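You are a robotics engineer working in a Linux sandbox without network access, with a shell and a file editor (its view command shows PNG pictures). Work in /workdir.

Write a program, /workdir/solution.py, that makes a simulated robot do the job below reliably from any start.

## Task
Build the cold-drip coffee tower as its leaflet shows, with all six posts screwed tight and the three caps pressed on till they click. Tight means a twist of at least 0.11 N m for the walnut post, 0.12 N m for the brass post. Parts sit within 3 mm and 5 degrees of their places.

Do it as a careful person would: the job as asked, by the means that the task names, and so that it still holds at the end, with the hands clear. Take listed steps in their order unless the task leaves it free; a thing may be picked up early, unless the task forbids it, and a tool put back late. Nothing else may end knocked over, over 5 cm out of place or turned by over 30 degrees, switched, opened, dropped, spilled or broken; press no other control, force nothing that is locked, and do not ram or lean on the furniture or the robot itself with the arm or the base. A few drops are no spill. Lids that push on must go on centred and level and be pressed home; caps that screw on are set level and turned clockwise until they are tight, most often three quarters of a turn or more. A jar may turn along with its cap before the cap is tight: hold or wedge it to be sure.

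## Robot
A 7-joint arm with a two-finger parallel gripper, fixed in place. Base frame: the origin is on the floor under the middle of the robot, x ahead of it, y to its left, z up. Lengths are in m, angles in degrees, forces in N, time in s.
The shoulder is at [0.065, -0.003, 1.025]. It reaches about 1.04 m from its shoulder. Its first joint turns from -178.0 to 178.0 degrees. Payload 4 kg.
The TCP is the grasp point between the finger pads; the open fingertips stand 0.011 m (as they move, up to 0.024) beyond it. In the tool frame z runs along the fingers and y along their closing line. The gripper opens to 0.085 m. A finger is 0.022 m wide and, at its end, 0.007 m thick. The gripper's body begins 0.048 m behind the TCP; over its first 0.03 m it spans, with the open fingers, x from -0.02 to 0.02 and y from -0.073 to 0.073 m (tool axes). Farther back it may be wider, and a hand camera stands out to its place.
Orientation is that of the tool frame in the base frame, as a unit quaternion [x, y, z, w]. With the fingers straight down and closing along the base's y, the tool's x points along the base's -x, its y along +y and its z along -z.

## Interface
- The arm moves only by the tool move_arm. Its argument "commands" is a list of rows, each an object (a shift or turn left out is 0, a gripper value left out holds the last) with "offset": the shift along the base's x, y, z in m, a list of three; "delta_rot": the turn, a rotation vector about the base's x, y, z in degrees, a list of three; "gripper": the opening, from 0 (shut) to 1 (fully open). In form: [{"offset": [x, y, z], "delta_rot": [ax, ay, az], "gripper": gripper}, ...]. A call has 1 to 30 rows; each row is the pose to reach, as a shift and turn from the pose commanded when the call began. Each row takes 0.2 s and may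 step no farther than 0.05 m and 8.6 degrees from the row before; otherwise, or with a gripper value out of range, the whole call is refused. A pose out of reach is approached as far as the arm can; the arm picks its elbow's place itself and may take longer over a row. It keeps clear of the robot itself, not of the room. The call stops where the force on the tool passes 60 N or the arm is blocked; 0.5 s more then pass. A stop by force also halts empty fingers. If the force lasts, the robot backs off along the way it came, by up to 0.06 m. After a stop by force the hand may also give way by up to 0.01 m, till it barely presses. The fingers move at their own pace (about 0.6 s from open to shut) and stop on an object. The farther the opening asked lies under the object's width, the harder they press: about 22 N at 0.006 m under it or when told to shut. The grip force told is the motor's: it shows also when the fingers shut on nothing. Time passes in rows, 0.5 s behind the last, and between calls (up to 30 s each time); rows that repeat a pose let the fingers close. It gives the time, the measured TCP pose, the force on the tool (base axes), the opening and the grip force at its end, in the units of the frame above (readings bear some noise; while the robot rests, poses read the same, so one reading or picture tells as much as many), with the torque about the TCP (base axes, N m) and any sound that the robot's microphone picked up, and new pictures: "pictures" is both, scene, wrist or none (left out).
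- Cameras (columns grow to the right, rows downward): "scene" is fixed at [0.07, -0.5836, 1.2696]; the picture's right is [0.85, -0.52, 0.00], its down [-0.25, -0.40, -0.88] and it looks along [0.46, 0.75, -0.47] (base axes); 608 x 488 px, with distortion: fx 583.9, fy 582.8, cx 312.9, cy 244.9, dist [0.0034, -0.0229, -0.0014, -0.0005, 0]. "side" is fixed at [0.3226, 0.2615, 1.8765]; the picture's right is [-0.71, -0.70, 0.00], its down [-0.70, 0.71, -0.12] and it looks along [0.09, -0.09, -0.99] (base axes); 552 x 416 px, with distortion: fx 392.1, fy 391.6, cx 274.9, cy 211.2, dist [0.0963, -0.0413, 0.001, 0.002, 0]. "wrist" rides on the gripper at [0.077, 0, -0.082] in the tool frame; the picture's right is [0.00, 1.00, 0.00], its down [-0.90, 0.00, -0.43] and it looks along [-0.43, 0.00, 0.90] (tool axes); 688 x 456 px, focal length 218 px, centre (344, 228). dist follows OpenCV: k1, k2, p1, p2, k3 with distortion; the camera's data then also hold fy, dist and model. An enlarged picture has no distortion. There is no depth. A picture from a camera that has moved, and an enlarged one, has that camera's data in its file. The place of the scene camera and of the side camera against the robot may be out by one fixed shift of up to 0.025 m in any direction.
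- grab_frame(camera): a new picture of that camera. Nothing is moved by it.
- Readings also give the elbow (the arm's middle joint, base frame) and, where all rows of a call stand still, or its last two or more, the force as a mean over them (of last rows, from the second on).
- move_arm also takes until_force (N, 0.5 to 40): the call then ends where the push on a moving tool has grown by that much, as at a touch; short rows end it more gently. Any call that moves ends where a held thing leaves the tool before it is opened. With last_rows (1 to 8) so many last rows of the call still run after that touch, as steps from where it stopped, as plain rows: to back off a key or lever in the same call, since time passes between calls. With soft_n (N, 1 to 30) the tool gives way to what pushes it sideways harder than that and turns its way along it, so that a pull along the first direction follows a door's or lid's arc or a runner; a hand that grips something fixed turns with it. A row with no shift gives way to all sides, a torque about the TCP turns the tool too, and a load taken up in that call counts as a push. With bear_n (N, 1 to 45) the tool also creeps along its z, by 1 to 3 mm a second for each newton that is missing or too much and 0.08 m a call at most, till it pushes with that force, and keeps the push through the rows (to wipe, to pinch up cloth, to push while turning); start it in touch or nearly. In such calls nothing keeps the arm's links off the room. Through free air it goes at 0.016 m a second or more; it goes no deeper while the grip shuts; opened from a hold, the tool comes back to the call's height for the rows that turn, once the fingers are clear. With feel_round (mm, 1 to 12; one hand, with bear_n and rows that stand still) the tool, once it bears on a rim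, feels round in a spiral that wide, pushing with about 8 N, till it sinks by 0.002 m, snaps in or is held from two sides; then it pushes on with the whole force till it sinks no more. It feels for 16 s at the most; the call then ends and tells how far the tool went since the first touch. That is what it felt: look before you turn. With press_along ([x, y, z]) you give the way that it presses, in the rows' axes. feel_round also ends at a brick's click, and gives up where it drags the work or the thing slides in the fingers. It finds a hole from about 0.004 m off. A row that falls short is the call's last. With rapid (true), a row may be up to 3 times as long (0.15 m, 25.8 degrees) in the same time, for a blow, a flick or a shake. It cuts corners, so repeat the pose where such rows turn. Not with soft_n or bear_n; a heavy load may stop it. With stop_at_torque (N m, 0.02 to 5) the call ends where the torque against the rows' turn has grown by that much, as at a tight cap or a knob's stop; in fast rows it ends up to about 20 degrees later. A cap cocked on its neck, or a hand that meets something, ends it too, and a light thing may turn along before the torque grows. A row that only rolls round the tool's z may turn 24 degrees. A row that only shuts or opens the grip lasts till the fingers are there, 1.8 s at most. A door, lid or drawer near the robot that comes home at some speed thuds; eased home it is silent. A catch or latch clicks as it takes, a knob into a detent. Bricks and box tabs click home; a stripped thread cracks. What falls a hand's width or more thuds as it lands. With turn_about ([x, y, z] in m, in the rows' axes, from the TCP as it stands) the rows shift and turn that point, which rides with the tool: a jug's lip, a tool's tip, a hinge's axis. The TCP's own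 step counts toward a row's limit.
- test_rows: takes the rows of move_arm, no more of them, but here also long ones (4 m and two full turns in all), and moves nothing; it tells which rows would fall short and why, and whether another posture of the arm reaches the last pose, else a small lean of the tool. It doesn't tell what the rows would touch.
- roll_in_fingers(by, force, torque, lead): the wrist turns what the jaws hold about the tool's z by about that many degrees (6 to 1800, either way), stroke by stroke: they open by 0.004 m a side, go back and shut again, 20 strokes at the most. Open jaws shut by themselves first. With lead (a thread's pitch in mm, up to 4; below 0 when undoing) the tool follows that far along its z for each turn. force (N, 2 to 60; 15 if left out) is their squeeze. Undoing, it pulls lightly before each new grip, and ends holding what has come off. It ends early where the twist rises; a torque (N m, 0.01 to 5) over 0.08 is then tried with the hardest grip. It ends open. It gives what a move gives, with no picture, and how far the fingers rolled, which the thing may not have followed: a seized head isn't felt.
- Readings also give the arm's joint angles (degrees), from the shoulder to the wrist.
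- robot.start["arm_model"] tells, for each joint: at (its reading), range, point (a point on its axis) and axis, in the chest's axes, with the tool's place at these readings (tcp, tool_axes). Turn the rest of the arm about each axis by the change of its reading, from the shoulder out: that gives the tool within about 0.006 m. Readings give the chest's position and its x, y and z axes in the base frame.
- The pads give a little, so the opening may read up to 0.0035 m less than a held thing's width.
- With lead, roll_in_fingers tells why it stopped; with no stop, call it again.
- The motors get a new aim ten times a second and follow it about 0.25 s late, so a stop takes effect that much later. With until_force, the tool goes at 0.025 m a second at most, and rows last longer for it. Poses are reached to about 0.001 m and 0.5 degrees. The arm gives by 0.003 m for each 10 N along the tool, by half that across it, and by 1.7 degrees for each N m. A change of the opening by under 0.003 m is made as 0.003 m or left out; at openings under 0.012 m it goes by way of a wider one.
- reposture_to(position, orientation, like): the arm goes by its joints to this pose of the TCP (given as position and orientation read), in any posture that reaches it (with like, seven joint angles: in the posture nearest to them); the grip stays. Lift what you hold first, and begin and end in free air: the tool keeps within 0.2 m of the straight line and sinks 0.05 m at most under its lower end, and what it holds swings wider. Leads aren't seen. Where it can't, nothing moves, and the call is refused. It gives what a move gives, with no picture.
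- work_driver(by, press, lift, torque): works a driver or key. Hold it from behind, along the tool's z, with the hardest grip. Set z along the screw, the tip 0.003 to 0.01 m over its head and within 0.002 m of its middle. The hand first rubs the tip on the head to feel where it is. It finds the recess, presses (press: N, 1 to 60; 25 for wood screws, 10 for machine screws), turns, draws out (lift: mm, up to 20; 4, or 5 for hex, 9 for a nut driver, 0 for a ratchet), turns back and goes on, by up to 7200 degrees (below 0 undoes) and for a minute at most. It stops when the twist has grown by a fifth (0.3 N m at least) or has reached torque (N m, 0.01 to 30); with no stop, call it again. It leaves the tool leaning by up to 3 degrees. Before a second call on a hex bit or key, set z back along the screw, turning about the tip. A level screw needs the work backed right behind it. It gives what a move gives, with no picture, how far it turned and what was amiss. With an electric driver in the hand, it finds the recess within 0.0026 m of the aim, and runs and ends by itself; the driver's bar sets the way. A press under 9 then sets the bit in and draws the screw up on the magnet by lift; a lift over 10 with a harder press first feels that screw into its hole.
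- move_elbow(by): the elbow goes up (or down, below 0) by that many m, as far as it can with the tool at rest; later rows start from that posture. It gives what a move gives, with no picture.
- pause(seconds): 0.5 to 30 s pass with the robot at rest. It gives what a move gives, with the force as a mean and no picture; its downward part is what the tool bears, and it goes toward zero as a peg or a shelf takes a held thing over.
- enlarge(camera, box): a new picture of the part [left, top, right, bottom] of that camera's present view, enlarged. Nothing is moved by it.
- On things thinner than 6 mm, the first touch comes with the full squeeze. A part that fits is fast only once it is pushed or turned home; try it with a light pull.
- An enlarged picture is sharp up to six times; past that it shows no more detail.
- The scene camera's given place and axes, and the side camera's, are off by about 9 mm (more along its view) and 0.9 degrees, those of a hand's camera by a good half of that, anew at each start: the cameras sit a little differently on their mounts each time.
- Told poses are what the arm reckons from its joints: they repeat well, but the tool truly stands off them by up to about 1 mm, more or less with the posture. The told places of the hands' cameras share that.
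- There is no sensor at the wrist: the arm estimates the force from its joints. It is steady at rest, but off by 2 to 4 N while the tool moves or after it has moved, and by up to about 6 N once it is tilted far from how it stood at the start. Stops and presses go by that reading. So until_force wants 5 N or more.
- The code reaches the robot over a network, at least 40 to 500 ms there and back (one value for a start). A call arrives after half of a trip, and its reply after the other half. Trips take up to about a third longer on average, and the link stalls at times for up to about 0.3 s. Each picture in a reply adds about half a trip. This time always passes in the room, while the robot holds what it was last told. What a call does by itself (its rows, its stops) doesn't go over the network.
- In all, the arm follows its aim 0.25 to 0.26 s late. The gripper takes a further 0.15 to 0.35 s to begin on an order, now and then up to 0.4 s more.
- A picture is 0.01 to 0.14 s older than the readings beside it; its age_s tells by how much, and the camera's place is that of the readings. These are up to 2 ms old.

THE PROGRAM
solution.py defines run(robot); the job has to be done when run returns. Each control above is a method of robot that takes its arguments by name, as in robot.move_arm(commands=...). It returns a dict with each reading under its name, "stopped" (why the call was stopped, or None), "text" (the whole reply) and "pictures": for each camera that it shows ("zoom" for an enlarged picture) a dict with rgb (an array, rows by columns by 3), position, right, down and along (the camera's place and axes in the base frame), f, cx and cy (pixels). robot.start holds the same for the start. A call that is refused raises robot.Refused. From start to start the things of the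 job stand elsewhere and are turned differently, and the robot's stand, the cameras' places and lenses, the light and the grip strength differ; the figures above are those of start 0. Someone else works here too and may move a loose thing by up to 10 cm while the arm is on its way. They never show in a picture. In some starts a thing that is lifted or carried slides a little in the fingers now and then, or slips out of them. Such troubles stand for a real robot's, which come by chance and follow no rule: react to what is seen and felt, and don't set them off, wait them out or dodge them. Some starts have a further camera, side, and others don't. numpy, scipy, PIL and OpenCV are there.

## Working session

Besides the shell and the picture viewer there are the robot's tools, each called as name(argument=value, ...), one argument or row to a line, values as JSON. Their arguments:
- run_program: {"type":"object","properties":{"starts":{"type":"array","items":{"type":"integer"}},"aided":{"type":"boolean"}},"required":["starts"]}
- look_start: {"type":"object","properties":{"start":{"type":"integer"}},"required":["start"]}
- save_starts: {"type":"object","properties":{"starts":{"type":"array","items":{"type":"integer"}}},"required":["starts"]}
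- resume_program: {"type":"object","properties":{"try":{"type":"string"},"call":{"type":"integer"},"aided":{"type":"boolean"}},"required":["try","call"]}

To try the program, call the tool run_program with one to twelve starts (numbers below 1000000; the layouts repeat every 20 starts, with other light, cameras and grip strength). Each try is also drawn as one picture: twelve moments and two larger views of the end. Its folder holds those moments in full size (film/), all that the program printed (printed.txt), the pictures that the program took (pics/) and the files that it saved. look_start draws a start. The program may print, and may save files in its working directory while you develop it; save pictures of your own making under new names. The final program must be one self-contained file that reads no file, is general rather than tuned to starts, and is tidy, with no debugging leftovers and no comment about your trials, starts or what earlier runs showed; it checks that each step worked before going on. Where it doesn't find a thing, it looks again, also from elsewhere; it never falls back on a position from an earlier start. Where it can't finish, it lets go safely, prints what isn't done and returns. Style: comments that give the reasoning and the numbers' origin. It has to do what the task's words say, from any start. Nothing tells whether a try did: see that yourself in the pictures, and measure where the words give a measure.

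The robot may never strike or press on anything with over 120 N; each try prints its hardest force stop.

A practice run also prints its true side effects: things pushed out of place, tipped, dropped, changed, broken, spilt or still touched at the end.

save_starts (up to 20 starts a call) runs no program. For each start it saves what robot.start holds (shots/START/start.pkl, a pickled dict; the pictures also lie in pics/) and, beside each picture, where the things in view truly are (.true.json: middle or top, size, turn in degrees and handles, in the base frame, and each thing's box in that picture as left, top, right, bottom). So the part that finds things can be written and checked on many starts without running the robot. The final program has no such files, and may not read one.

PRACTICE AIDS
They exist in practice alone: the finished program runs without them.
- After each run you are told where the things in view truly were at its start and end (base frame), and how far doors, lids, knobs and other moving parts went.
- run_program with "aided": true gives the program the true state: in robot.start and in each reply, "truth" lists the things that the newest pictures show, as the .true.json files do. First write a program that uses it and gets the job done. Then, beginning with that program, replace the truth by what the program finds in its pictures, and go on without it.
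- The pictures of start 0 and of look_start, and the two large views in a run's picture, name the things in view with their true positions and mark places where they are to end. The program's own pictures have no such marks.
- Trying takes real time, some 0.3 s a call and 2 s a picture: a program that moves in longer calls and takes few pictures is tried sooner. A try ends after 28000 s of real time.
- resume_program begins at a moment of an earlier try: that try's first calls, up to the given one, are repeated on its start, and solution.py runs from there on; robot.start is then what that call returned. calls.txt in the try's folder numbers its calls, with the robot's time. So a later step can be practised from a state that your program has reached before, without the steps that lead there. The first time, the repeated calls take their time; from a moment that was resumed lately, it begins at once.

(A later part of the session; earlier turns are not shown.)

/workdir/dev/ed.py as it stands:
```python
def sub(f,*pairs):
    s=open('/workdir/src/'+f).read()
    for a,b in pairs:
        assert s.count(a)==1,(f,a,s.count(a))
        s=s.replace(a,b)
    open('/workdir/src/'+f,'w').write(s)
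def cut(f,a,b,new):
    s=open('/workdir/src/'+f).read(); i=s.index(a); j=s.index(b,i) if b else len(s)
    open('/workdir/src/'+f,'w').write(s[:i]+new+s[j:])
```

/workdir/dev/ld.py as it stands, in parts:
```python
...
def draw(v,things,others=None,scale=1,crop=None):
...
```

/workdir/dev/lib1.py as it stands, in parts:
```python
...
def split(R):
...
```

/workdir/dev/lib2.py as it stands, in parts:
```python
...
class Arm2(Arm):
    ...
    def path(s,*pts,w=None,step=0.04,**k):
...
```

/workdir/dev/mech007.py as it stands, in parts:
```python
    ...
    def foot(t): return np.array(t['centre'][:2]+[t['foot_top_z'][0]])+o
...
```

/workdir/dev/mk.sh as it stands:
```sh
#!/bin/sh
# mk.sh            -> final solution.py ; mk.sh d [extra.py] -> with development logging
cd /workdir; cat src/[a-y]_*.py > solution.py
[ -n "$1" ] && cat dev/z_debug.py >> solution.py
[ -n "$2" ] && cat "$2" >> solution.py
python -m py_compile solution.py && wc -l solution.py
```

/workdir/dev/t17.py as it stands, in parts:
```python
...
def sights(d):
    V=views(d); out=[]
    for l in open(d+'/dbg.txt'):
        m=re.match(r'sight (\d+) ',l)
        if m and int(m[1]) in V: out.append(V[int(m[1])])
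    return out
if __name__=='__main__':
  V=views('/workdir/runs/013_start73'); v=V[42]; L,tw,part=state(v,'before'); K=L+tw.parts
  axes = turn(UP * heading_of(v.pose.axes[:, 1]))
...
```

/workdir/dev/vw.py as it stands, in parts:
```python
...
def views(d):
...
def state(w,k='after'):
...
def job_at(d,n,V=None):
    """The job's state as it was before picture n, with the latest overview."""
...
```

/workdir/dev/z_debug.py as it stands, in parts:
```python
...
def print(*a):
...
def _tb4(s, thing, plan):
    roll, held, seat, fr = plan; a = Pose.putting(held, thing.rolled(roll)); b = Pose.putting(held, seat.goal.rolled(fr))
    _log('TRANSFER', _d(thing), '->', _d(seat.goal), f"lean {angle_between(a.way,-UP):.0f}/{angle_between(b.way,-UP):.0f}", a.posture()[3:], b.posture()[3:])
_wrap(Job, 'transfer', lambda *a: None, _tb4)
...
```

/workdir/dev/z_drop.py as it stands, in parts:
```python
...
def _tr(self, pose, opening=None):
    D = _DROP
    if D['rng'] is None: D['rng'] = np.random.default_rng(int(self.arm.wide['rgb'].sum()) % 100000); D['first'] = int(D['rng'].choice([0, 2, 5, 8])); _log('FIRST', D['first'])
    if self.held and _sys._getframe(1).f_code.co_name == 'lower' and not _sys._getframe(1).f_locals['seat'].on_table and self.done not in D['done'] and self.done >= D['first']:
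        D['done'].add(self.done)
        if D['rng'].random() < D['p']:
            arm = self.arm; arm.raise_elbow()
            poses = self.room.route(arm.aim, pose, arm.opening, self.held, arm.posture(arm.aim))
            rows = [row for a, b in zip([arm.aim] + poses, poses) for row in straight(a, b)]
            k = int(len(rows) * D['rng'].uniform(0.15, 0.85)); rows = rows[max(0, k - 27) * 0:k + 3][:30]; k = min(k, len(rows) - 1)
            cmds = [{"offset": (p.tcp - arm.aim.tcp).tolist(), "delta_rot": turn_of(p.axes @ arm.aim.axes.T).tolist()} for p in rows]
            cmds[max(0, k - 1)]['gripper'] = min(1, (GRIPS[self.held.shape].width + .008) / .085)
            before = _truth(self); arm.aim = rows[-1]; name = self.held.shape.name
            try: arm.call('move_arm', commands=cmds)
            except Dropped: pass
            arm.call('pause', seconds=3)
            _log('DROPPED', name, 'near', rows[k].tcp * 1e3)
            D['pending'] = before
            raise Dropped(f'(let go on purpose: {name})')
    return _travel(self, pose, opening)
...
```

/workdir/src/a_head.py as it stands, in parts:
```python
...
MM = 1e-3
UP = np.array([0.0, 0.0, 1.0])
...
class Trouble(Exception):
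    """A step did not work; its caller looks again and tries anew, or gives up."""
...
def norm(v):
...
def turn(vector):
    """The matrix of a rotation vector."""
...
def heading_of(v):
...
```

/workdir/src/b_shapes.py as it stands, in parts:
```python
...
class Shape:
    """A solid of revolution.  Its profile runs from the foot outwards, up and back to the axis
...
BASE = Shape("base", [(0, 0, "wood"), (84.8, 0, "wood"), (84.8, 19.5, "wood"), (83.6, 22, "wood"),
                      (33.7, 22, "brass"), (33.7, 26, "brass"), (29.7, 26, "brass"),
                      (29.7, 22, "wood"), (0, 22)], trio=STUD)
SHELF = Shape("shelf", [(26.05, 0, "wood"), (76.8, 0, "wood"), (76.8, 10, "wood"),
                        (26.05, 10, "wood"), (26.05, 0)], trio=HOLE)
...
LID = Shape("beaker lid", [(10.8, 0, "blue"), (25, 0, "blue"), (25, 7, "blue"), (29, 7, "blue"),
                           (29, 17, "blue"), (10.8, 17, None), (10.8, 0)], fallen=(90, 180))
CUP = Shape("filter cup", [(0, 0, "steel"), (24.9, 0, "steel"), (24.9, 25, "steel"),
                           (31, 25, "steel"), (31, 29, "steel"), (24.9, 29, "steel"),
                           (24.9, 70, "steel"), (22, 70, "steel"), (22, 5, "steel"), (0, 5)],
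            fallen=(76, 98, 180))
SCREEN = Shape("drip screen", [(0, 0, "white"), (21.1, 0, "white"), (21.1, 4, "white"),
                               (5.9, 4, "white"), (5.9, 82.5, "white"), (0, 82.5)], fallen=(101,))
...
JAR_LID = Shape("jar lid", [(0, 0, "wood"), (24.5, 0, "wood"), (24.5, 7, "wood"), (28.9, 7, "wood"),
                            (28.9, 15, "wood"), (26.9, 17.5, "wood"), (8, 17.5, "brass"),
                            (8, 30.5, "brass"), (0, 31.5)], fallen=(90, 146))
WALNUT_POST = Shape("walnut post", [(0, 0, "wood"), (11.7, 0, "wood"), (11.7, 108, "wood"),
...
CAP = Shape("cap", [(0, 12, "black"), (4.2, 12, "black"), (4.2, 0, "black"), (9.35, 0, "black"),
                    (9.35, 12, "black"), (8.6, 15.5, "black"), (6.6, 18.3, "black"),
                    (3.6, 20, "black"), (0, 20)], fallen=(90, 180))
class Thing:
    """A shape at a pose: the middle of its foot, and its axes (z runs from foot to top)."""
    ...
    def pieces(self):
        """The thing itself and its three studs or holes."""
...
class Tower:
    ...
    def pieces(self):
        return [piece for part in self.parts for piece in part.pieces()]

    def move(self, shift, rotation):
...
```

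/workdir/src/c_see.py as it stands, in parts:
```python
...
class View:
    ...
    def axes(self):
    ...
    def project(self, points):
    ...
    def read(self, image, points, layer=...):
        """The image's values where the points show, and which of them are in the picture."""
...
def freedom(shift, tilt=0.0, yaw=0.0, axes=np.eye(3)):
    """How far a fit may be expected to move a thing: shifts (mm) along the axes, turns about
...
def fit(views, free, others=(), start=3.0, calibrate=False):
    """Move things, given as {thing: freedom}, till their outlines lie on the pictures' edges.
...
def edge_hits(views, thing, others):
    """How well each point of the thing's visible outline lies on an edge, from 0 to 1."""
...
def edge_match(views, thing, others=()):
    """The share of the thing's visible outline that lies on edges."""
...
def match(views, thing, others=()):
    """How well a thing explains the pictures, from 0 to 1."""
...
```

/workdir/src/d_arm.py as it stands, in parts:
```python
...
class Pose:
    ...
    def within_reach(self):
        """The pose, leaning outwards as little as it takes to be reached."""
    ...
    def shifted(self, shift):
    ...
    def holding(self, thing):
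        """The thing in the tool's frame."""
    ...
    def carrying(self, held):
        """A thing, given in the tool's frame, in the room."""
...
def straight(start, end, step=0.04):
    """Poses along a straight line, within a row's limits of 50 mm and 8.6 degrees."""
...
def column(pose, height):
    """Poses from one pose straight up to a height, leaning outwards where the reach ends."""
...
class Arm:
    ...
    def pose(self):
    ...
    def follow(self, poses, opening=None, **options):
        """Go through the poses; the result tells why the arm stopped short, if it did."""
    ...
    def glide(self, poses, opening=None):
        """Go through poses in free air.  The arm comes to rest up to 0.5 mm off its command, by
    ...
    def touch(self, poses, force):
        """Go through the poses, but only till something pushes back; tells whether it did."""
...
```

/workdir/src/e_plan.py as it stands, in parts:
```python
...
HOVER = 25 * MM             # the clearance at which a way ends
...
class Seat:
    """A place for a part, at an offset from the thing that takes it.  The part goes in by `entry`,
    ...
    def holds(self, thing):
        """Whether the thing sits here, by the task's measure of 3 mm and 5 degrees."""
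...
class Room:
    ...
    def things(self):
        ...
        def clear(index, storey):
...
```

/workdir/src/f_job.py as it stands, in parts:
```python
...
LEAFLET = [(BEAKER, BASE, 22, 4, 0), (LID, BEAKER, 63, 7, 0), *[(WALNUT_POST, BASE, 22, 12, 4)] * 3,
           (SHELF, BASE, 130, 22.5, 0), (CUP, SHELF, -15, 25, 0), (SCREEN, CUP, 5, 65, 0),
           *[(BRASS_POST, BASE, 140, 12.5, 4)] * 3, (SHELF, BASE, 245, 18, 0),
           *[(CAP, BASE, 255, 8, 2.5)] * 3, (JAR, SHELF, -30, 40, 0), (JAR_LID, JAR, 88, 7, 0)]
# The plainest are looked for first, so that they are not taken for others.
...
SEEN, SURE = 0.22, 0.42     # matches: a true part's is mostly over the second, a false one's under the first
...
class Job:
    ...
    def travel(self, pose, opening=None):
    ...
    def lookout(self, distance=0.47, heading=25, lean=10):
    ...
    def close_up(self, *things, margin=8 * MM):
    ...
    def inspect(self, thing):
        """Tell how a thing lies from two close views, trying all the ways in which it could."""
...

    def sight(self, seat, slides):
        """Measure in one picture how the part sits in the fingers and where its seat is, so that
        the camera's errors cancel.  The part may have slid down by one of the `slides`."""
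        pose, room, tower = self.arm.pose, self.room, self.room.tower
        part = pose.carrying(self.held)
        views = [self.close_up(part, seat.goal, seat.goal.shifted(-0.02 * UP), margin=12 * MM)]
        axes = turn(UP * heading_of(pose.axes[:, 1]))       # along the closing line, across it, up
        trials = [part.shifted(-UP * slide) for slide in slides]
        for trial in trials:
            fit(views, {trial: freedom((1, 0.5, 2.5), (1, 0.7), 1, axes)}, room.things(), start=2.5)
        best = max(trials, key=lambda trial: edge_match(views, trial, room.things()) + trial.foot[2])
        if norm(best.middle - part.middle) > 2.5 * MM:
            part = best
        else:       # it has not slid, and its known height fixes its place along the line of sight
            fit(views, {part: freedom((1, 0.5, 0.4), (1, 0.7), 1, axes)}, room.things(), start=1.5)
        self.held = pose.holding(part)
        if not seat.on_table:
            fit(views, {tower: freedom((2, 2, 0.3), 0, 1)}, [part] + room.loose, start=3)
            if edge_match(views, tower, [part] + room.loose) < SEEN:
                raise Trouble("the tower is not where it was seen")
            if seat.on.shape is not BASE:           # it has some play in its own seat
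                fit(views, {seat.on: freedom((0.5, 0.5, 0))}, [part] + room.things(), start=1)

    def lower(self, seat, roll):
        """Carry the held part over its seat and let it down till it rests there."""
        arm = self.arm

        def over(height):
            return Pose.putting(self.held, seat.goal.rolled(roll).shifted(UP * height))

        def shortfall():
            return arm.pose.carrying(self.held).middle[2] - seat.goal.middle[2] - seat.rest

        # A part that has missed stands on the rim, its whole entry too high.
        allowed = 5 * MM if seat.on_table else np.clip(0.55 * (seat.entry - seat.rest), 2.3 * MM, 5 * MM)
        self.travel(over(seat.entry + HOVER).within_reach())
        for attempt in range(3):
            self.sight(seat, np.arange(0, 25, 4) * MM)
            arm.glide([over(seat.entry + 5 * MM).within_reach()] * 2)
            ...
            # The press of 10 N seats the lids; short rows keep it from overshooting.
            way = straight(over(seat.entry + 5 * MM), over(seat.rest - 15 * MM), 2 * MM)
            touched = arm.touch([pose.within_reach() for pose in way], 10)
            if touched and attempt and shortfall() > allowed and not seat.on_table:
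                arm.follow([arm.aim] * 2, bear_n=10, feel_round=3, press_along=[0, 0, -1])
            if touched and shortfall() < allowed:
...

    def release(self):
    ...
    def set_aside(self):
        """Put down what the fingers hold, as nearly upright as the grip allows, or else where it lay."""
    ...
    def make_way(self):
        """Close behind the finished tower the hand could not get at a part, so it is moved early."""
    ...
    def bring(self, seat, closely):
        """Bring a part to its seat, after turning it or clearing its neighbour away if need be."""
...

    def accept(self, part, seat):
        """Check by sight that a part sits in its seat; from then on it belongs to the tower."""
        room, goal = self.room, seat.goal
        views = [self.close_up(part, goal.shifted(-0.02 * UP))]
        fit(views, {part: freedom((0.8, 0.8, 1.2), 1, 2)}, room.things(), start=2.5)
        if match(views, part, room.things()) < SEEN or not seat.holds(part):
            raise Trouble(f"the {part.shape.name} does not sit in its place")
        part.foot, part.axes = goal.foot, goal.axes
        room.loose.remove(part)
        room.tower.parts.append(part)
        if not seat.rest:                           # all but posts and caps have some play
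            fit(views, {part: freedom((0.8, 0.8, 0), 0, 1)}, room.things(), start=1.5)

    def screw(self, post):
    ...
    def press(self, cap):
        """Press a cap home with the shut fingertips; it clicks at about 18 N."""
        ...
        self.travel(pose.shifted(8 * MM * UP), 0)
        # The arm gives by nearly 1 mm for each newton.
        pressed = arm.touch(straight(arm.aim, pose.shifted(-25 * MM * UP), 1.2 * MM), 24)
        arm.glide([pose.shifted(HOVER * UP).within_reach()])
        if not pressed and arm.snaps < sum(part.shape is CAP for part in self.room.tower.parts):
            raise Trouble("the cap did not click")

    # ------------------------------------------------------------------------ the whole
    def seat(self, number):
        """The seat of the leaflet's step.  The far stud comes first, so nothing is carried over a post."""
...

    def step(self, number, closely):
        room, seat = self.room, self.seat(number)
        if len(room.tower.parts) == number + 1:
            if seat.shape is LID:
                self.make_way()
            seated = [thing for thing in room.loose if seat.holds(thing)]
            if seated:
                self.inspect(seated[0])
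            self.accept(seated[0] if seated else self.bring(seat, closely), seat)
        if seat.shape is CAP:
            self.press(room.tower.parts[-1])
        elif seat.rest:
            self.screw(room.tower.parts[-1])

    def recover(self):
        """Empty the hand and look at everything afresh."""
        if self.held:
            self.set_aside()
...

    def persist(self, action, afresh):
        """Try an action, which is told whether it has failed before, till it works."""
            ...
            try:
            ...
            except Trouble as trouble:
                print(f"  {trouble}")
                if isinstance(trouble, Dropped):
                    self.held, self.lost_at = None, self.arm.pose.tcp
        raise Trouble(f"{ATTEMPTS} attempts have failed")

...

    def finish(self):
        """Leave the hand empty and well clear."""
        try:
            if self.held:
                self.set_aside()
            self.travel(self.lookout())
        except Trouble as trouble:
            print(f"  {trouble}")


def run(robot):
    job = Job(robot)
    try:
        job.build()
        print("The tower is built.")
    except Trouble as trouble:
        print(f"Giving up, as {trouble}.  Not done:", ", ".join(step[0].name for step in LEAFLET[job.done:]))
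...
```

```bash
cd /workdir; export OMP_NUM_THREADS=1 OPENBLAS_NUM_THREADS=1; cd dev; cat > t19.py <<'EOF'
from t17 import *
def old(views,part,K,axes):
    trials=[part.shifted(-UP*s) for s in np.arange(0,25,4)*MM]
    for t in trials: fit(views,{t:freedom((1,.5,2.5),(1,.7),1,axes)},K,start=2.5)
    best=max(trials,key=lambda t:edge_match(views,t,K)+t.foot[2])
    if norm(best.middle-part.middle)>2.5*MM: return best
    part=part.shifted(); fit(views,{part:freedom((1,.5,.4),(1,.7),1,axes)},K,start=1.5); return part
def new(views,part,K,axes):
    trials=[part.shifted(-UP*s) for s in np.arange(0,25,3)*MM]
    for t,give in zip(trials,[.4]+[1.5]*9): fit(views,{t:freedom((1,1,give),(1,.7),1,axes)},K,start=3.5)
    sc=[edge_match(views,t,K)+t.foot[2] for t in trials]; sc[0]+=.08
    return trials[int(np.argmax(sc))]
for d in sys.argv[1:]:
    V=views(d); txt=open(d+'/dbg.txt').read().split('\n'); first=False; k=None
    for l in txt:
        if l.startswith('TRANSFER'): first=True; k=None
        m=re.match(r'sight (\d+) ',l)
        if m and first and int(m[1]) in V: first=False; k=int(m[1])
        if l.startswith('LOWERED') and k:
            v=V[k]; k0=k; k=None; L,tw,part=state(v,'before'); K=L+tw.parts; axes=turn(UP*heading_of(v.pose.axes[:,1])); used=state(v,'after')[2]
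            if not part: continue
            a,b=old([v],part,K,axes),new([v],part,K,axes); dz=float(re.findall(r'\[([^\]]*)\]',l)[0].split()[2])
            f=lambda t:f'{(t.foot-part.foot)@axes*1e3} e{edge_match([v],t,K):.2f}'
            np.set_printoptions(precision=1)
            if norm(a.foot-b.foot)>.9*MM or abs(edge_match([v],a,K)-edge_match([v],b,K))>.07 or norm(b.foot-part.foot)>2.5*MM: print(d[-7:],k0,part.shape.name,'old',f(a),'new',f(b),'touch dz',dz,flush=True)
            else: print('ok')
EOF
(timeout 560 python t19.py /workdir/runs/013_start7[03] /workdir/runs/012_start6* /workdir/runs/011_start60 > /tmp/a1.txt & timeout 560 python t19.py /workdir/runs/011_start{63,66,72} /workdir/runs/010_* > /tmp/a2.txt; wait); cat /tmp/a1.txt /tmp/a2.txt | grep -c '^ok'; cat /tmp/a1.txt /tmp/a2.txt | grep -v '^ok'
```

```text
95
start70 88 beaker lid old [ 0.5 -0.5  0.2] e0.46 new [ 0.3 -2.5 -2.3] e0.60 touch dz 0.4
start70 271 shelf old [ 0.1 -0.5  0.2] e0.58 new [ 0.  -0.6  0.1] e0.67 touch dz 0.2
start70 365 jar lid old [-0.3  0.7 -0.3] e0.66 new [-0.2 -0.4 -2. ] e0.71 touch dz -0.0
start73 42 beaker old [  0.1   0.  -13.9] e0.51 new [ 0.4  1.8 -0.1] e0.82 touch dz -11.1
start64 110 beaker lid old [-1.1  1.2 -8.3] e0.25 new [-1.1  2.9 -5.4] e0.32 touch dz 15.4
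start67 53 beaker lid old [ 1.  -0.8  0.3] e0.47 new [ 1.2 -2.6 -1.8] e0.57 touch dz 0.4
start66 64 beaker old [ 0.1 -0.  -4.6] e0.35 new [ 0.2 -0.3 -4.6] e0.36 touch dz -1.4
start66 82 beaker old [ 1.1 -1.8 -3. ] e0.81 new [ 1.1 -1.9 -3.1] e0.80 touch dz -1.1
start66 113 beaker lid old [ 0.8 -0.7  0.2] e0.52 new [ 1.  -2.5 -1.9] e0.65 touch dz -0.2
start66 310 shelf old [ 0.9  0.4 -0.3] e0.51 new [ 1.   0.6 -0.1] e0.63 touch dz -0.4
start66 328 cap old [ 0.7 -0.1 -2.6] e0.73 new [ 0.7  1.9 -0.3] e0.71 touch dz 25.8
start66 379 cap old [-0.3  0.2 -2.9] e0.68 new [-0.3  0.4 -2.8] e0.69 touch dz -0.4
start40 35 beaker old [-1.   0.2 -4.1] e0.77 new [-1.   0.6 -2.8] e0.70 touch dz -0.2
start41 35 beaker old [ -0.4  -0.1 -12.3] e0.88 new [ -0.4  -0.  -12.1] e0.87 touch dz 0.8
start41 73 beaker lid old [-0.1 -0.5  0.2] e0.47 new [-0.1 -2.3 -2.1] e0.57 touch dz -1.1
start48 84 beaker lid old [-0.1 -0.3  0.1] e0.46 new [-0.2 -3.5 -3.4] e0.56 touch dz -2.8
start50 106 beaker lid old [-0.2  0.2 -0.2] e0.52 new [-0.2 -1.9 -3. ] e0.70 touch dz -3.3
```

```bash
cd /workdir; export OMP_NUM_THREADS=1 OPENBLAS_NUM_THREADS=1; cd dev; python - <<'EOF'
from vw import *
ims=[]
for d,k in (('013_start70',88),('012_start67',53),('013_start70',365),('011_start66',328)):
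    V=views('/workdir/runs/'+d); v=V[k]; L,tw,p=state(v)
    im=draw(v,[p],[p],2); u=(v.project(p.middle)*2).astype(int); r=330
    im=np.pad(im,((r,r),(r,r),(0,0)))[u[1]+r-250:u[1]+r+250,u[0]+r-330:u[0]+r+330]; ims.append(im)
cv2.imwrite('/workdir/pics/a.png',np.vstack([np.hstack(ims[:2]),np.hstack(ims[2:])]))
EOF
```

```text
(no output)
```

View /workdir/pics/a.png

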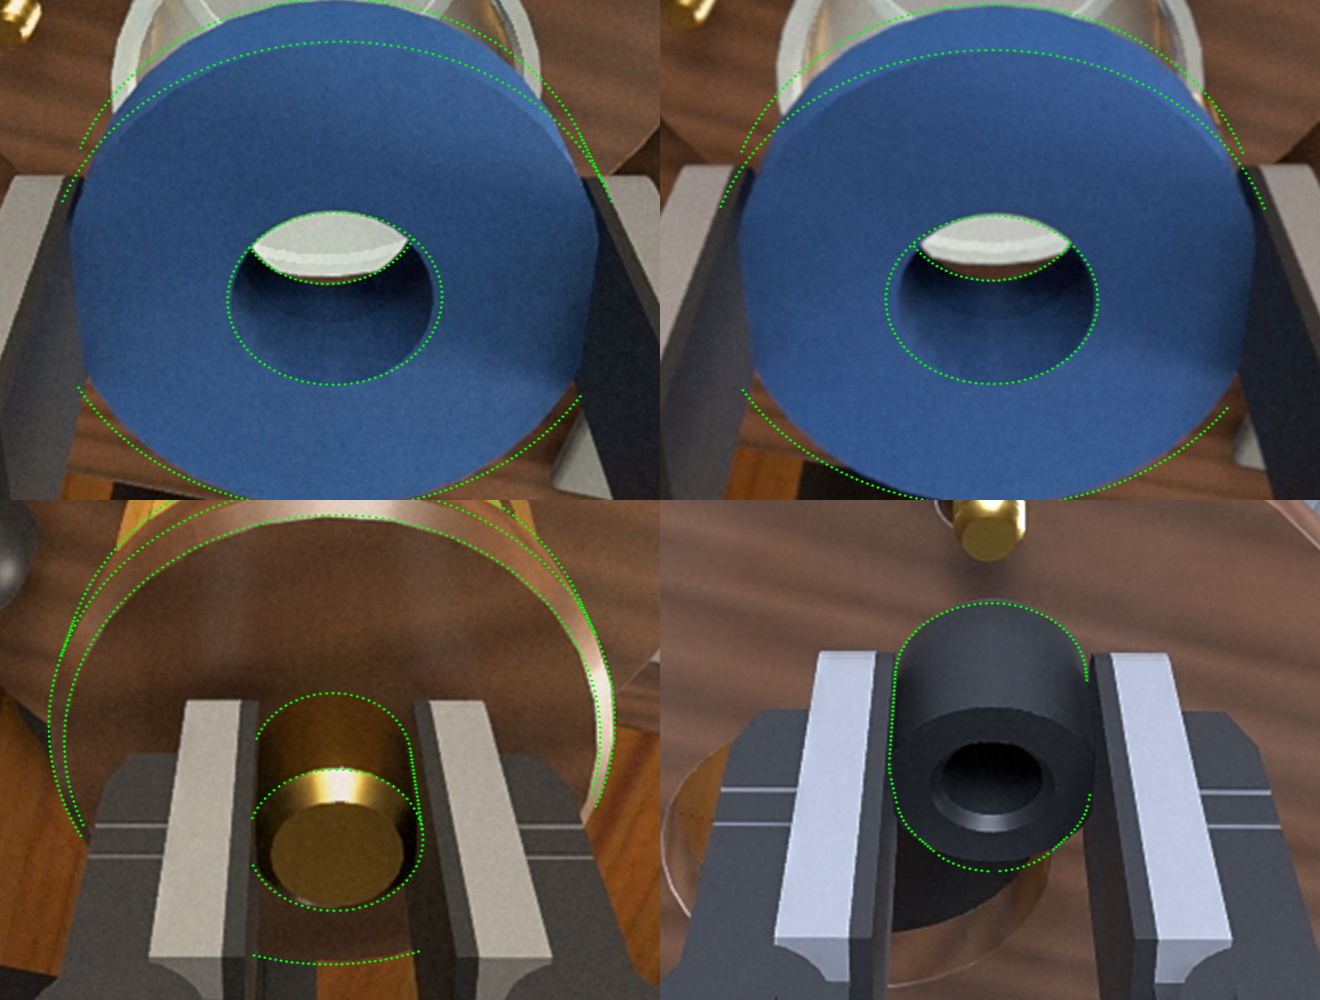

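```bash
cd /workdir; export OMP_NUM_THREADS=1 OPENBLAS_NUM_THREADS=1; cd dev; grep -h -A6 'TRANSFER beaker lid' ../runs/013_start7[03]/dbg.txt | grep -o 'w=[0-9.]*' | tr '\n' ' '; cat > t20.py <<'EOF'
from vw import *
def gather(shape,dirs):
    C=[]
    for d in dirs:
        V=views('/workdir/runs/'+d)
        for k,v in V.items():
            if v.tag not in ('inspect','pick','sight','accept'): continue
            L,tw,h=state(v); K=L+tw.parts+([h] if h else [])
            for t in K:
                if t.shape is shape and t.tilt<3 and norm(t.middle-v.eye)<.22 and norm(v.project(t.middle)-[344,228])<130 and edge_match([v],t,K)>.35:
                    C.append((v,t,[o for o in K if o is not t and norm(o.middle-t.middle)<.1]))
    return C
def tune(make,p,steps,C,rounds=2):
    def score(p):
        S=make(*p); tot=0; n=0
        for v,t,O in C:
            u=Thing(S,t.foot,t.axes); fit([v],{u:freedom((1,1,.1))},O,start=1.2); h=edge_hits([v],u,O); tot+=(h-.2).sum()/100; n+=h.mean()
        return tot,n/len(C)
    p=list(p); best=score(p); print(p,best,flush=True)
    for r in range(rounds):
        for i,st in enumerate(steps):
            for sg in (-1,1):
                moved=False
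                while True:
                    q=p[:]; q[i]=round(q[i]+sg*st/(r+1),2); s=score(q)
                    if s[0]>best[0]: p,best,moved=q,s,True
                    else: break
                if moved: break
        print(p,best,flush=True)
if sys.argv[1]=='lid':
    C=gather(LID,['013_start70','013_start73','012_start67','011_start66'])[::2]; print(len(C),[v.tag[:3] for v,_,_ in C])
    tune(lambda R,r,c,H,z:Shape('l',[(r,0,'blue'),(25,0,'blue'),(25,z,'blue'),(R,z,'blue'),(R,H-c,'blue'),(R-c,H,'blue'),(r,H,None),(r,0)]),[28.8,10.5,1,17,7],[.3,.3,.4,.4,.5],C)
else:
    C=gather(JAR_LID,['013_start70','013_start73']); print(len(C),[v.tag[:3] for v,_,_ in C])
    tune(lambda R,r,a,b,k,c,H:Shape('l',[(0,0,'wood'),(24.5,0,'wood'),(24.5,7,'wood'),(R,7,'wood'),(R,a,'wood'),(r,b,'wood'),(k,b,'brass'),(k,H-c,'brass'),(k-c,H,'brass'),(0,H)]),[28.9,26.9,15,17.5,8,2,32],[.3,.3,.4,.4,.2,.4,.4],C)
EOF
(timeout 560 python t20.py lid > /tmp/a1.txt & timeout 560 python t20.py jar > /tmp/a2.txt; wait); cat /tmp/a1.txt /tmp/a2.txt
```

```text
w=72.4 w=72.4 w=72.4 w=52.4 w=52.0 w=72.7 w=72.7 w=72.7 w=72.7 w=51.8 19 ['ins', 'pic', 'sig', 'sig', 'acc', 'ins', 'sig', 'acc', 'sig', 'sig', 'acc', 'sig', 'acc', 'sig', 'sig', 'sig', 'acc', 'sig', 'acc']
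[28.8, 10.5, 1, 17, 7] (np.float64(19.16997492571168), np.float64(0.4868995121149844))
[29.4, 10.8, 0.6, 16.6, 7.5] (np.float64(37.4736713479163), np.float64(0.6850723914425054))
[29.4, 10.95, 0.4, 16.4, 7.5] (np.float64(39.028036868739136), np.float64(0.6905032840463401))
14 ['pic', 'sig', 'sig', 'acc', 'pic', 'ins', 'ins', 'pic', 'ins', 'ins', 'pic', 'sig', 'sig', 'acc']
[28.9, 26.9, 15, 17.5, 8, 2, 32] (np.float64(62.367756118478646), np.float64(0.722866008911203))
[28.9, 26.9, 15, 17.1, 8, 2, 32] (np.float64(63.34215586889229), np.float64(0.7257882935027153))
[28.9, 26.9, 15, 17.1, 7.9, 2, 32.2] (np.float64(63.37726851546761), np.float64(0.72706308291591))
```

```bash
cd /workdir; export OMP_NUM_THREADS=1 OPENBLAS_NUM_THREADS=1; python - <<'EOF'
import sys; sys.path.insert(0,'dev')
from ed import *
sub('b_shapes.py',('''(26.9, 17.5, "wood"), (8, 17.5, "brass"),
                            (8, 30.5, "brass"), (0, 31.5)]''','''(26.9, 17.2, "wood"), (8, 17.2, "brass"),
                            (8, 30, "brass"), (6, 32, "brass"), (0, 32)]'''),
('''(24.9, 25, "steel"),
                           (31, 25, "steel")''','''(24.9, 26, "steel"),
                           (31, 26, "steel")'''),
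('''        return [piece for part in self.parts for piece in part.pieces()]
''','''        """What tells the tower's place; the screen does not, since it may lean in its cup."""
        return [piece for part in self.parts if part.shape is not SCREEN for piece in part.pieces()]
'''))
sub('f_job.py',('(CUP, SHELF, -15, 25, 0)','(CUP, SHELF, -16, 26, 0)'))
cut('f_job.py','    def sight(self','    def lower(','''    def sight_tower(self, views, seat, part):
        """Measure where the tower, and with it the seat, stands in a picture that also shows the part."""
        room, tower = self.room, self.room.tower
        fit(views, {tower: freedom((2, 2, 0.3), 0, 1)}, [part] + room.loose, start=3)
        if edge_match(views, tower, [part] + room.loose) < SEEN:
            raise Trouble("the tower is not where it was seen")
        if seat.on.shape is not BASE:               # it has some play in its own seat
            fit(views, {seat.on: freedom((0.5, 0.5, 0))}, [part] + room.things(), start=1)

    def sight(self, seat, slides):
        """Measure in one picture how the part sits in the fingers and where its seat is, so that
        the camera's errors cancel.  The part may have slid down by one of the `slides`."""
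        pose, others = self.arm.pose, self.room.things()
        part, rated = pose.carrying(self.held), []
        views = [self.close_up(part, seat.goal, seat.goal.shifted(-0.02 * UP), margin=12 * MM)]
        axes = turn(UP * heading_of(pose.axes[:, 1]))       # along the closing line, across it, up
        for slide in slides:
            trial = part.shifted(-UP * slide)
            fit(views, {trial: freedom((1, 1, 1.5 if slide else 0.4), (1, 0.7), 1, axes)}, others, start=3.5)
            # A squashed part looks smaller, as if it had gone off along the line of sight.  But a
            # slide goes straight down, and no slide is likelier than any.
            doubt = ((trial.middle - part.middle) @ axes[:, 1] / (6 * MM)) ** 2 + 0.1 * bool(slide)
            rated.append((edge_match(views, trial, others) - doubt, trial))
        part = max(rated, key=lambda pair: pair[0])[1]
        self.held = pose.holding(part)
        if not seat.on_table:
            self.sight_tower(views, seat, part)

''')
sub('f_job.py',('np.arange(0, 25, 4) * MM','np.arange(0, 25, 3) * MM'))
cut('f_job.py','    def accept(self','        if match(views, part','''    def accept(self, part, seat):
        """Check by sight that a part sits in its seat; from then on it belongs to the tower."""
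        room, others = self.room, [other for other in self.room.things() if other is not part]
        views = [self.close_up(part, seat.goal.shifted(-0.02 * UP))]
        self.sight_tower(views, seat, part)
        goal = seat.goal
        trials = [part.shifted(), goal.shifted(UP * seat.rest)]     # where it was let go, and where it should be
        for trial in trials:
            fit(views, {trial: freedom((0.8, 0.8, 1.2), 1, 2)}, others, start=2.5)
        best = max(trials, key=lambda trial: match(views, trial, others))
        part.foot, part.axes = best.foot, best.axes
''')
EOF
sed -n '/def accept/,/def screw/p' src/f_job.py; grep -h 'accept' runs/01[0-3]*/dbg.txt | awk '{print $NF}' | sort | head -8 | tr '\n' ' '
```

```text
    def accept(self, part, seat):
        """Check by sight that a part sits in its seat; from then on it belongs to the tower."""
        room, others = self.room, [other for other in self.room.things() if other is not part]
        views = [self.close_up(part, seat.goal.shifted(-0.02 * UP))]
        self.sight_tower(views, seat, part)
        goal = seat.goal
        trials = [part.shifted(), goal.shifted(UP * seat.rest)]     # where it was let go, and where it should be
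        for trial in trials:
            fit(views, {trial: freedom((0.8, 0.8, 1.2), 1, 2)}, others, start=2.5)
        best = max(trials, key=lambda trial: match(views, trial, others))
        part.foot, part.axes = best.foot, best.axes
        if match(views, part, room.things()) < SEEN or not seat.holds(part):
            raise Trouble(f"the {part.shape.name} does not sit in its place")
        part.foot, part.axes = goal.foot, goal.axes
        room.loose.remove(part)
        room.tower.parts.append(part)
        if not seat.rest:                           # all but posts and caps have some play
            fit(views, {part: freedom((0.8, 0.8, 0), 0, 1)}, room.things(), start=1.5)

    def screw(self, post):
m=0.24 m=0.31 m=0.33 m=0.34 m=0.34 m=0.35 m=0.35 m=0.35 
```

```bash
cd /workdir; grep -ho "'heard': '[^']*'" runs/01*/dbg.txt | sort | uniq -c; grep -h 'roll_i' runs/01*/dbg.txt | sed 's/.*strokes.: [0-9]*} *//' | sort | uniq -c; grep -h "until_force': 24" runs/013*/dbg.txt | cut -c1-200
```

```text
      9 'heard': 'snap'
      7 'heard': 'thud'
      1 'heard': 'thud, thud'
     44 
      1 it turns too hard, or the strokes slip, at about 0.13 N m
     44 the twist at the wrist rose to the torque asked for
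  296 move_a 28 {'until_force': 24} t=1352 p=[ 678.3  100.1 1049.1] e=[0. 0. 0.] F=[-0.6 -1.7  1.7] w=0.0 j=[ 8 48 -3 32  2 99  0] el=10  stopped in row 25: the force on the tool changed by as much as
  316 move_a 28 {'until_force': 24} t=1414 p=[ 586.2  152.6 1049.3] e=[0. 0. 0.] F=[-0.4 -0.3  1.5] w=0.0 j=[15 34 -2 59  1 87  0] el=9  stopped in row 22: the force on the tool changed by as much as 
  337 move_a 28 {'until_force': 24} t=1485 p=[ 586.7   47.3 1049.2] e=[0. 0. 0.] F=[ 0.4 -0.9  1.7] w=0.0 j=[ 4 31 -3 64  2 85 -1] el=12  stopped in row 21: the force on the tool changed by as much as
  290 move_a 28 {'until_force': 24} t=1389 p=[ 580.   249.5 1049.7] e=[0. 0. 0.] F=[ 0.8 -0.2  0.5] w=0.0 j=[23 38 -6 51  4 90 -2] el=17  stopped in row 22: the force on the tool changed by as much as
  317 move_a 28 {'until_force': 24} t=1470 p=[ 489.2  301.8 1049.5] e=[0. 0. 0.] F=[0.9 0.1 1.5] w=0.0 j=[32 30 -6 66  3 84 -2] el=18  stopped in row 21: the force on the tool changed by as much as wa
  338 move_a 28 {'until_force': 24} t=1548 p=[ 488.   195.3 1049.7] e=[0. 0. 0.] F=[ 1.1 -0.2  0.9] w=0.0 j=[22 23 -4 77  2 80 -1] el=12  stopped in row 19: the force on the tool changed by as much as
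```

```bash
cd /workdir; export OMP_NUM_THREADS=1 OPENBLAS_NUM_THREADS=1; python - <<'EOF'
import sys; sys.path.insert(0,'dev')
from ed import *
sub('f_job.py',('''        allowed = 5 * MM if seat.on_table else np.clip(0.55 * (seat.entry - seat.rest), 2.3 * MM, 5 * MM)
''','''        allowed = np.clip(0.55 * (seat.entry - seat.rest), 2.3 * MM, 5 * MM)
'''),
('''over(seat.rest - 15 * MM), 2 * MM)
            touched = arm.touch([pose.within_reach() for pose in way], 10)
            if touched and attempt and shortfall() > allowed and not seat.on_table:
                arm.follow(''','''over(seat.rest - 25 * MM), 2 * MM)
            touched = arm.touch([pose.within_reach() for pose in way], 10)
            if seat.on_table:
                return
            if touched and attempt and shortfall() > allowed:
                arm.follow('''),
('''        # The arm gives by nearly 1 mm for each newton.
        pressed = arm.touch(straight(arm.aim, pose.shifted(-25 * MM * UP), 1.2 * MM), 24)
        arm.glide([pose.shifted(HOVER * UP).within_reach()])
        if not pressed and arm.snaps < sum(part.shape is CAP for part in self.room.tower.parts):
            raise Trouble("the cap did not click")
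''','''        for force in (24, 34):                      # the arm gives by nearly 1 mm for each newton
            pressed = arm.touch(straight(arm.aim, pose.shifted(-force * MM * UP), 1.2 * MM), force)
            arm.glide([pose.shifted(8 * MM * UP)])
            if arm.snaps >= sum(part.shape is CAP for part in self.room.tower.parts):
                return
        # No push fit withstands more than 30 N, so after that a cap is home even if it went unheard.
        if not pressed:
            raise Trouble("the cap did not click")
'''),
('''        """Empty the hand and look at everything afresh."""
''','''        """Empty the hand and look at everything afresh, the part of the unfinished step too."""
        parts = self.room.tower.parts
        self.room.loose += parts[self.done + 1:]
        del parts[self.done + 1:]
'''))
cut('f_job.py','    def step(self','    def recover(','''    def step(self, number, closely):
        room, seat = self.room, self.seat(number)
        if seat.shape is LID:
            self.make_way()
        seated = [thing for thing in room.loose if seat.holds(thing)]
        if seated:
            self.inspect(seated[0])
        part = seated[0] if seated else self.bring(seat, closely)
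        self.accept(part, seat)
        if seat.shape is CAP:
            self.press(part)
        elif seat.rest:
            self.screw(part)

''')
cut('f_job.py','    def finish(self','def run(','''    def finish(self):
        """Leave the hand empty and well clear."""
        def let_down():
            self.arm.touch(straight(self.arm.aim, self.arm.aim.shifted(-0.5 * UP), 5 * MM), 8)
            self.release()

        for action in (lambda: self.held and self.set_aside(), lambda: self.held and let_down(),
                       lambda: self.arm.glide(column(self.arm.aim, self.lookout().tcp[2])),
                       lambda: self.travel(self.lookout())):
            try:
                action()
            except Trouble as trouble:
                self.note(trouble)


''')
sub('f_job.py',('''                print(f"  {trouble}")
                if isinstance(trouble, Dropped):
                    self.held, self.lost_at = None, self.arm.pose.tcp
''','''                self.note(trouble)
'''),('''    def persist(self''','''    def note(self, trouble):
        print(f"  {trouble}")
        if isinstance(trouble, Dropped):
            self.held, self.lost_at = None, self.arm.pose.tcp

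    def persist(self'''))
EOF
cd dev; cat > t21.py <<'EOF'
from vw import *
# replay of accept on recorded pictures
for d in sys.argv[1:]:
    V=views(d)
    for k,v in V.items():
        if v.tag!='accept': continue
        j=job_at(d,k,V); r=j.room; n=v.meta['before']['done']; seat=j.seat(n)
        part=min((t for t in r.loose if t.shape is seat.shape),key=lambda t:norm(t.middle-seat.goal.middle))
        j.close_up=lambda *a,**kw:[v][0]; g0=seat.goal.foot; H=Seat.holds; out=[]
        def h(s,t): out.append(f'{(t.middle-s.goal.middle)*1e3} m={match([v],t,r.things()):.2f} tower={edge_match([v],r.tower,r.loose):.2f}/{len(edge_hits([v],r.tower,r.loose))} moved {(s.goal.foot-g0)*1e3}'); return H(s,t)
        Seat.holds=h; np.set_printoptions(precision=1)
        try: j.accept(part,seat)
        except Trouble as e: out.append(str(e))
        Seat.holds=H; print(d[-2:],k,seat.shape.name,*out,flush=True)
EOF
(python t21.py /workdir/runs/013_start70 > /tmp/a1.txt 2>&1 & python t21.py /workdir/runs/013_start73 > /tmp/a2.txt 2>&1; wait); cat /tmp/a1.txt /tmp/a2.txt
```

```text
70 50 beaker [ 0.3  0.2 -0. ] m=0.81 tower=0.70/708 moved [ 0.5  0.2 -0. ]
70 94 beaker lid [ 0.1 -0.  -0.1] m=0.82 tower=0.74/1153 moved [ 0.1  0.3 -0. ]
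70 107 walnut post [0.9 0.9 4.2] m=0.40 tower=0.60/1505 moved [ 0.3 -0.6 -0. ]
70 126 walnut post [0.5 0.4 4.1] m=0.33 tower=0.56/431 moved [-0.3 -0.4 -0. ]
70 145 walnut post [1.  0.4 4.5] m=0.44 tower=0.70/469 moved [-0.2  0.1  0. ]
70 165 shelf [-0.1  0.7  0. ] m=0.62 tower=0.59/407 moved [ 0.1 -0.5 -0. ]
70 182 filter cup [ 0.5 -0.  -0.4] m=0.47 tower=0.58/345 moved [-0.4 -0.3  0. ]
70 196 drip screen [-0.   0.   0.5] m=0.55 tower=0.44/849 moved [-0.2  0.2 -0. ]
70 209 brass post [0.7 0.5 3.6] m=0.40 tower=0.54/1066 moved [ 0.8 -0.  -0. ]
70 228 brass post [ 0.9 -0.3  3.7] m=0.45 tower=0.56/362 moved [-0.7  0.5 -0. ]
70 255 brass post [ 1.7 -0.7  4. ] m=0.38 tower=0.59/327 moved [ 1.1 -0.3 -0. ]
70 277 shelf [ 0.  -0.4 -0.1] m=0.62 tower=0.62/288 moved [ 0.3  0.2 -0. ]
70 294 cap [0.8 0.2 1.7] m=0.64 tower=0.61/387 moved [ 0.3  0.  -0. ]
70 314 cap [ 1.3 -0.1  1.4] m=0.63 tower=0.60/148 moved [ 0.2  0.2 -0. ]
70 335 cap [ 1.1 -0.4  1.8] m=0.63 tower=0.62/187 moved [ 0.4  0.1 -0. ]
70 356 jar [ 0.7 -0.1 -0.6] m=0.55 tower=0.59/255 moved [-0.3  0.1  0. ]
70 371 jar lid [ 0.2 -0.4 -0.1] m=0.55 tower=0.54/443 moved [-0.1 -0.2 -0. ]
73 49 beaker [ 1.3  0.8 -0. ] m=0.80 tower=0.68/657 moved [-0.4  0.4 -0. ]
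73 74 beaker [ 0.8  0.3 -0.1] m=0.70 tower=0.52/995 moved [-0.2  0.7  0. ]
73 93 beaker lid [ 0.7 -0.6 -0.3] m=0.82 tower=0.69/1196 moved [-0.   0.2 -0. ]
73 106 walnut post [0.3 1.3 3.8] m=0.35 tower=0.52/1284 moved [ 0.1 -1.1 -0. ]
73 125 walnut post [-0.3  1.   4.3] m=0.53 tower=0.62/1501 moved [-0.6  0.4 -0. ]
73 144 walnut post [0.6 1.  4.4] m=0.40 tower=0.75/592 moved [-0.4 -0.5 -0. ]
73 164 shelf [-0.3  0.4  0.4] m=0.67 tower=0.59/395 moved [0.3 0.1 0. ]
73 181 filter cup [0.6 0.3 0.1] m=0.44 tower=0.56/420 moved [-0.2 -0.   0. ]
73 195 drip screen [-0.3 -0.2  0.4] m=0.53 tower=0.51/922 moved [ 0.3 -0.3 -0. ]
73 208 brass post [0.1 0.5 3.9] m=0.45 tower=0.47/1165 moved [ 0.3 -0.3 -0. ]
73 227 brass post [-0.3  0.6  4.4] m=0.46 tower=0.58/800 moved [-0.2  0.2 -0. ]
73 248 brass post [0.6 0.4 3.7] m=0.42 tower=0.47/266 moved [-0.  -0.3 -0. ]
73 270 shelf [ 0.1 -0.2 -0.2] m=0.59 tower=0.54/367 moved [-0.  0.  0.]
73 288 cap [ 0.3 -0.   2.3] m=0.59 tower=0.56/575 moved [ 0.4 -0.  -0. ]
73 315 cap [0.2 0.4 2. ] m=0.67 tower=0.61/311 moved [-0.3 -0.4  0. ]
73 336 cap [0.8 0.3 1.6] m=0.60 tower=0.48/204 moved [ 0.   0.5 -0. ]
73 357 jar [ 0.1 -0.2  0. ] m=0.65 tower=0.51/284 moved [-0.1 -0.   0. ]
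73 435 jar lid [ 0.2 -0.  -0.1] m=0.59 tower=0.58/488 moved [-0.2  0.   0. ]
```

```bash
cd /workdir; python - <<'EOF'
import sys; sys.path.insert(0,'dev')
from ed import *
sub('f_job.py',('(CAP, BASE, 255, 8, 2.5)','(CAP, BASE, 255, 8, 1.5)'))
EOF
sed -i 's/p=0.65/p=0.55/; s/choice(\[0, 2, 5, 8\])/choice([2, 5, 8, 11])/' dev/z_drop.py
dev/mk.sh d dev/z_drop.py
```

```text
1932 solution.py
```

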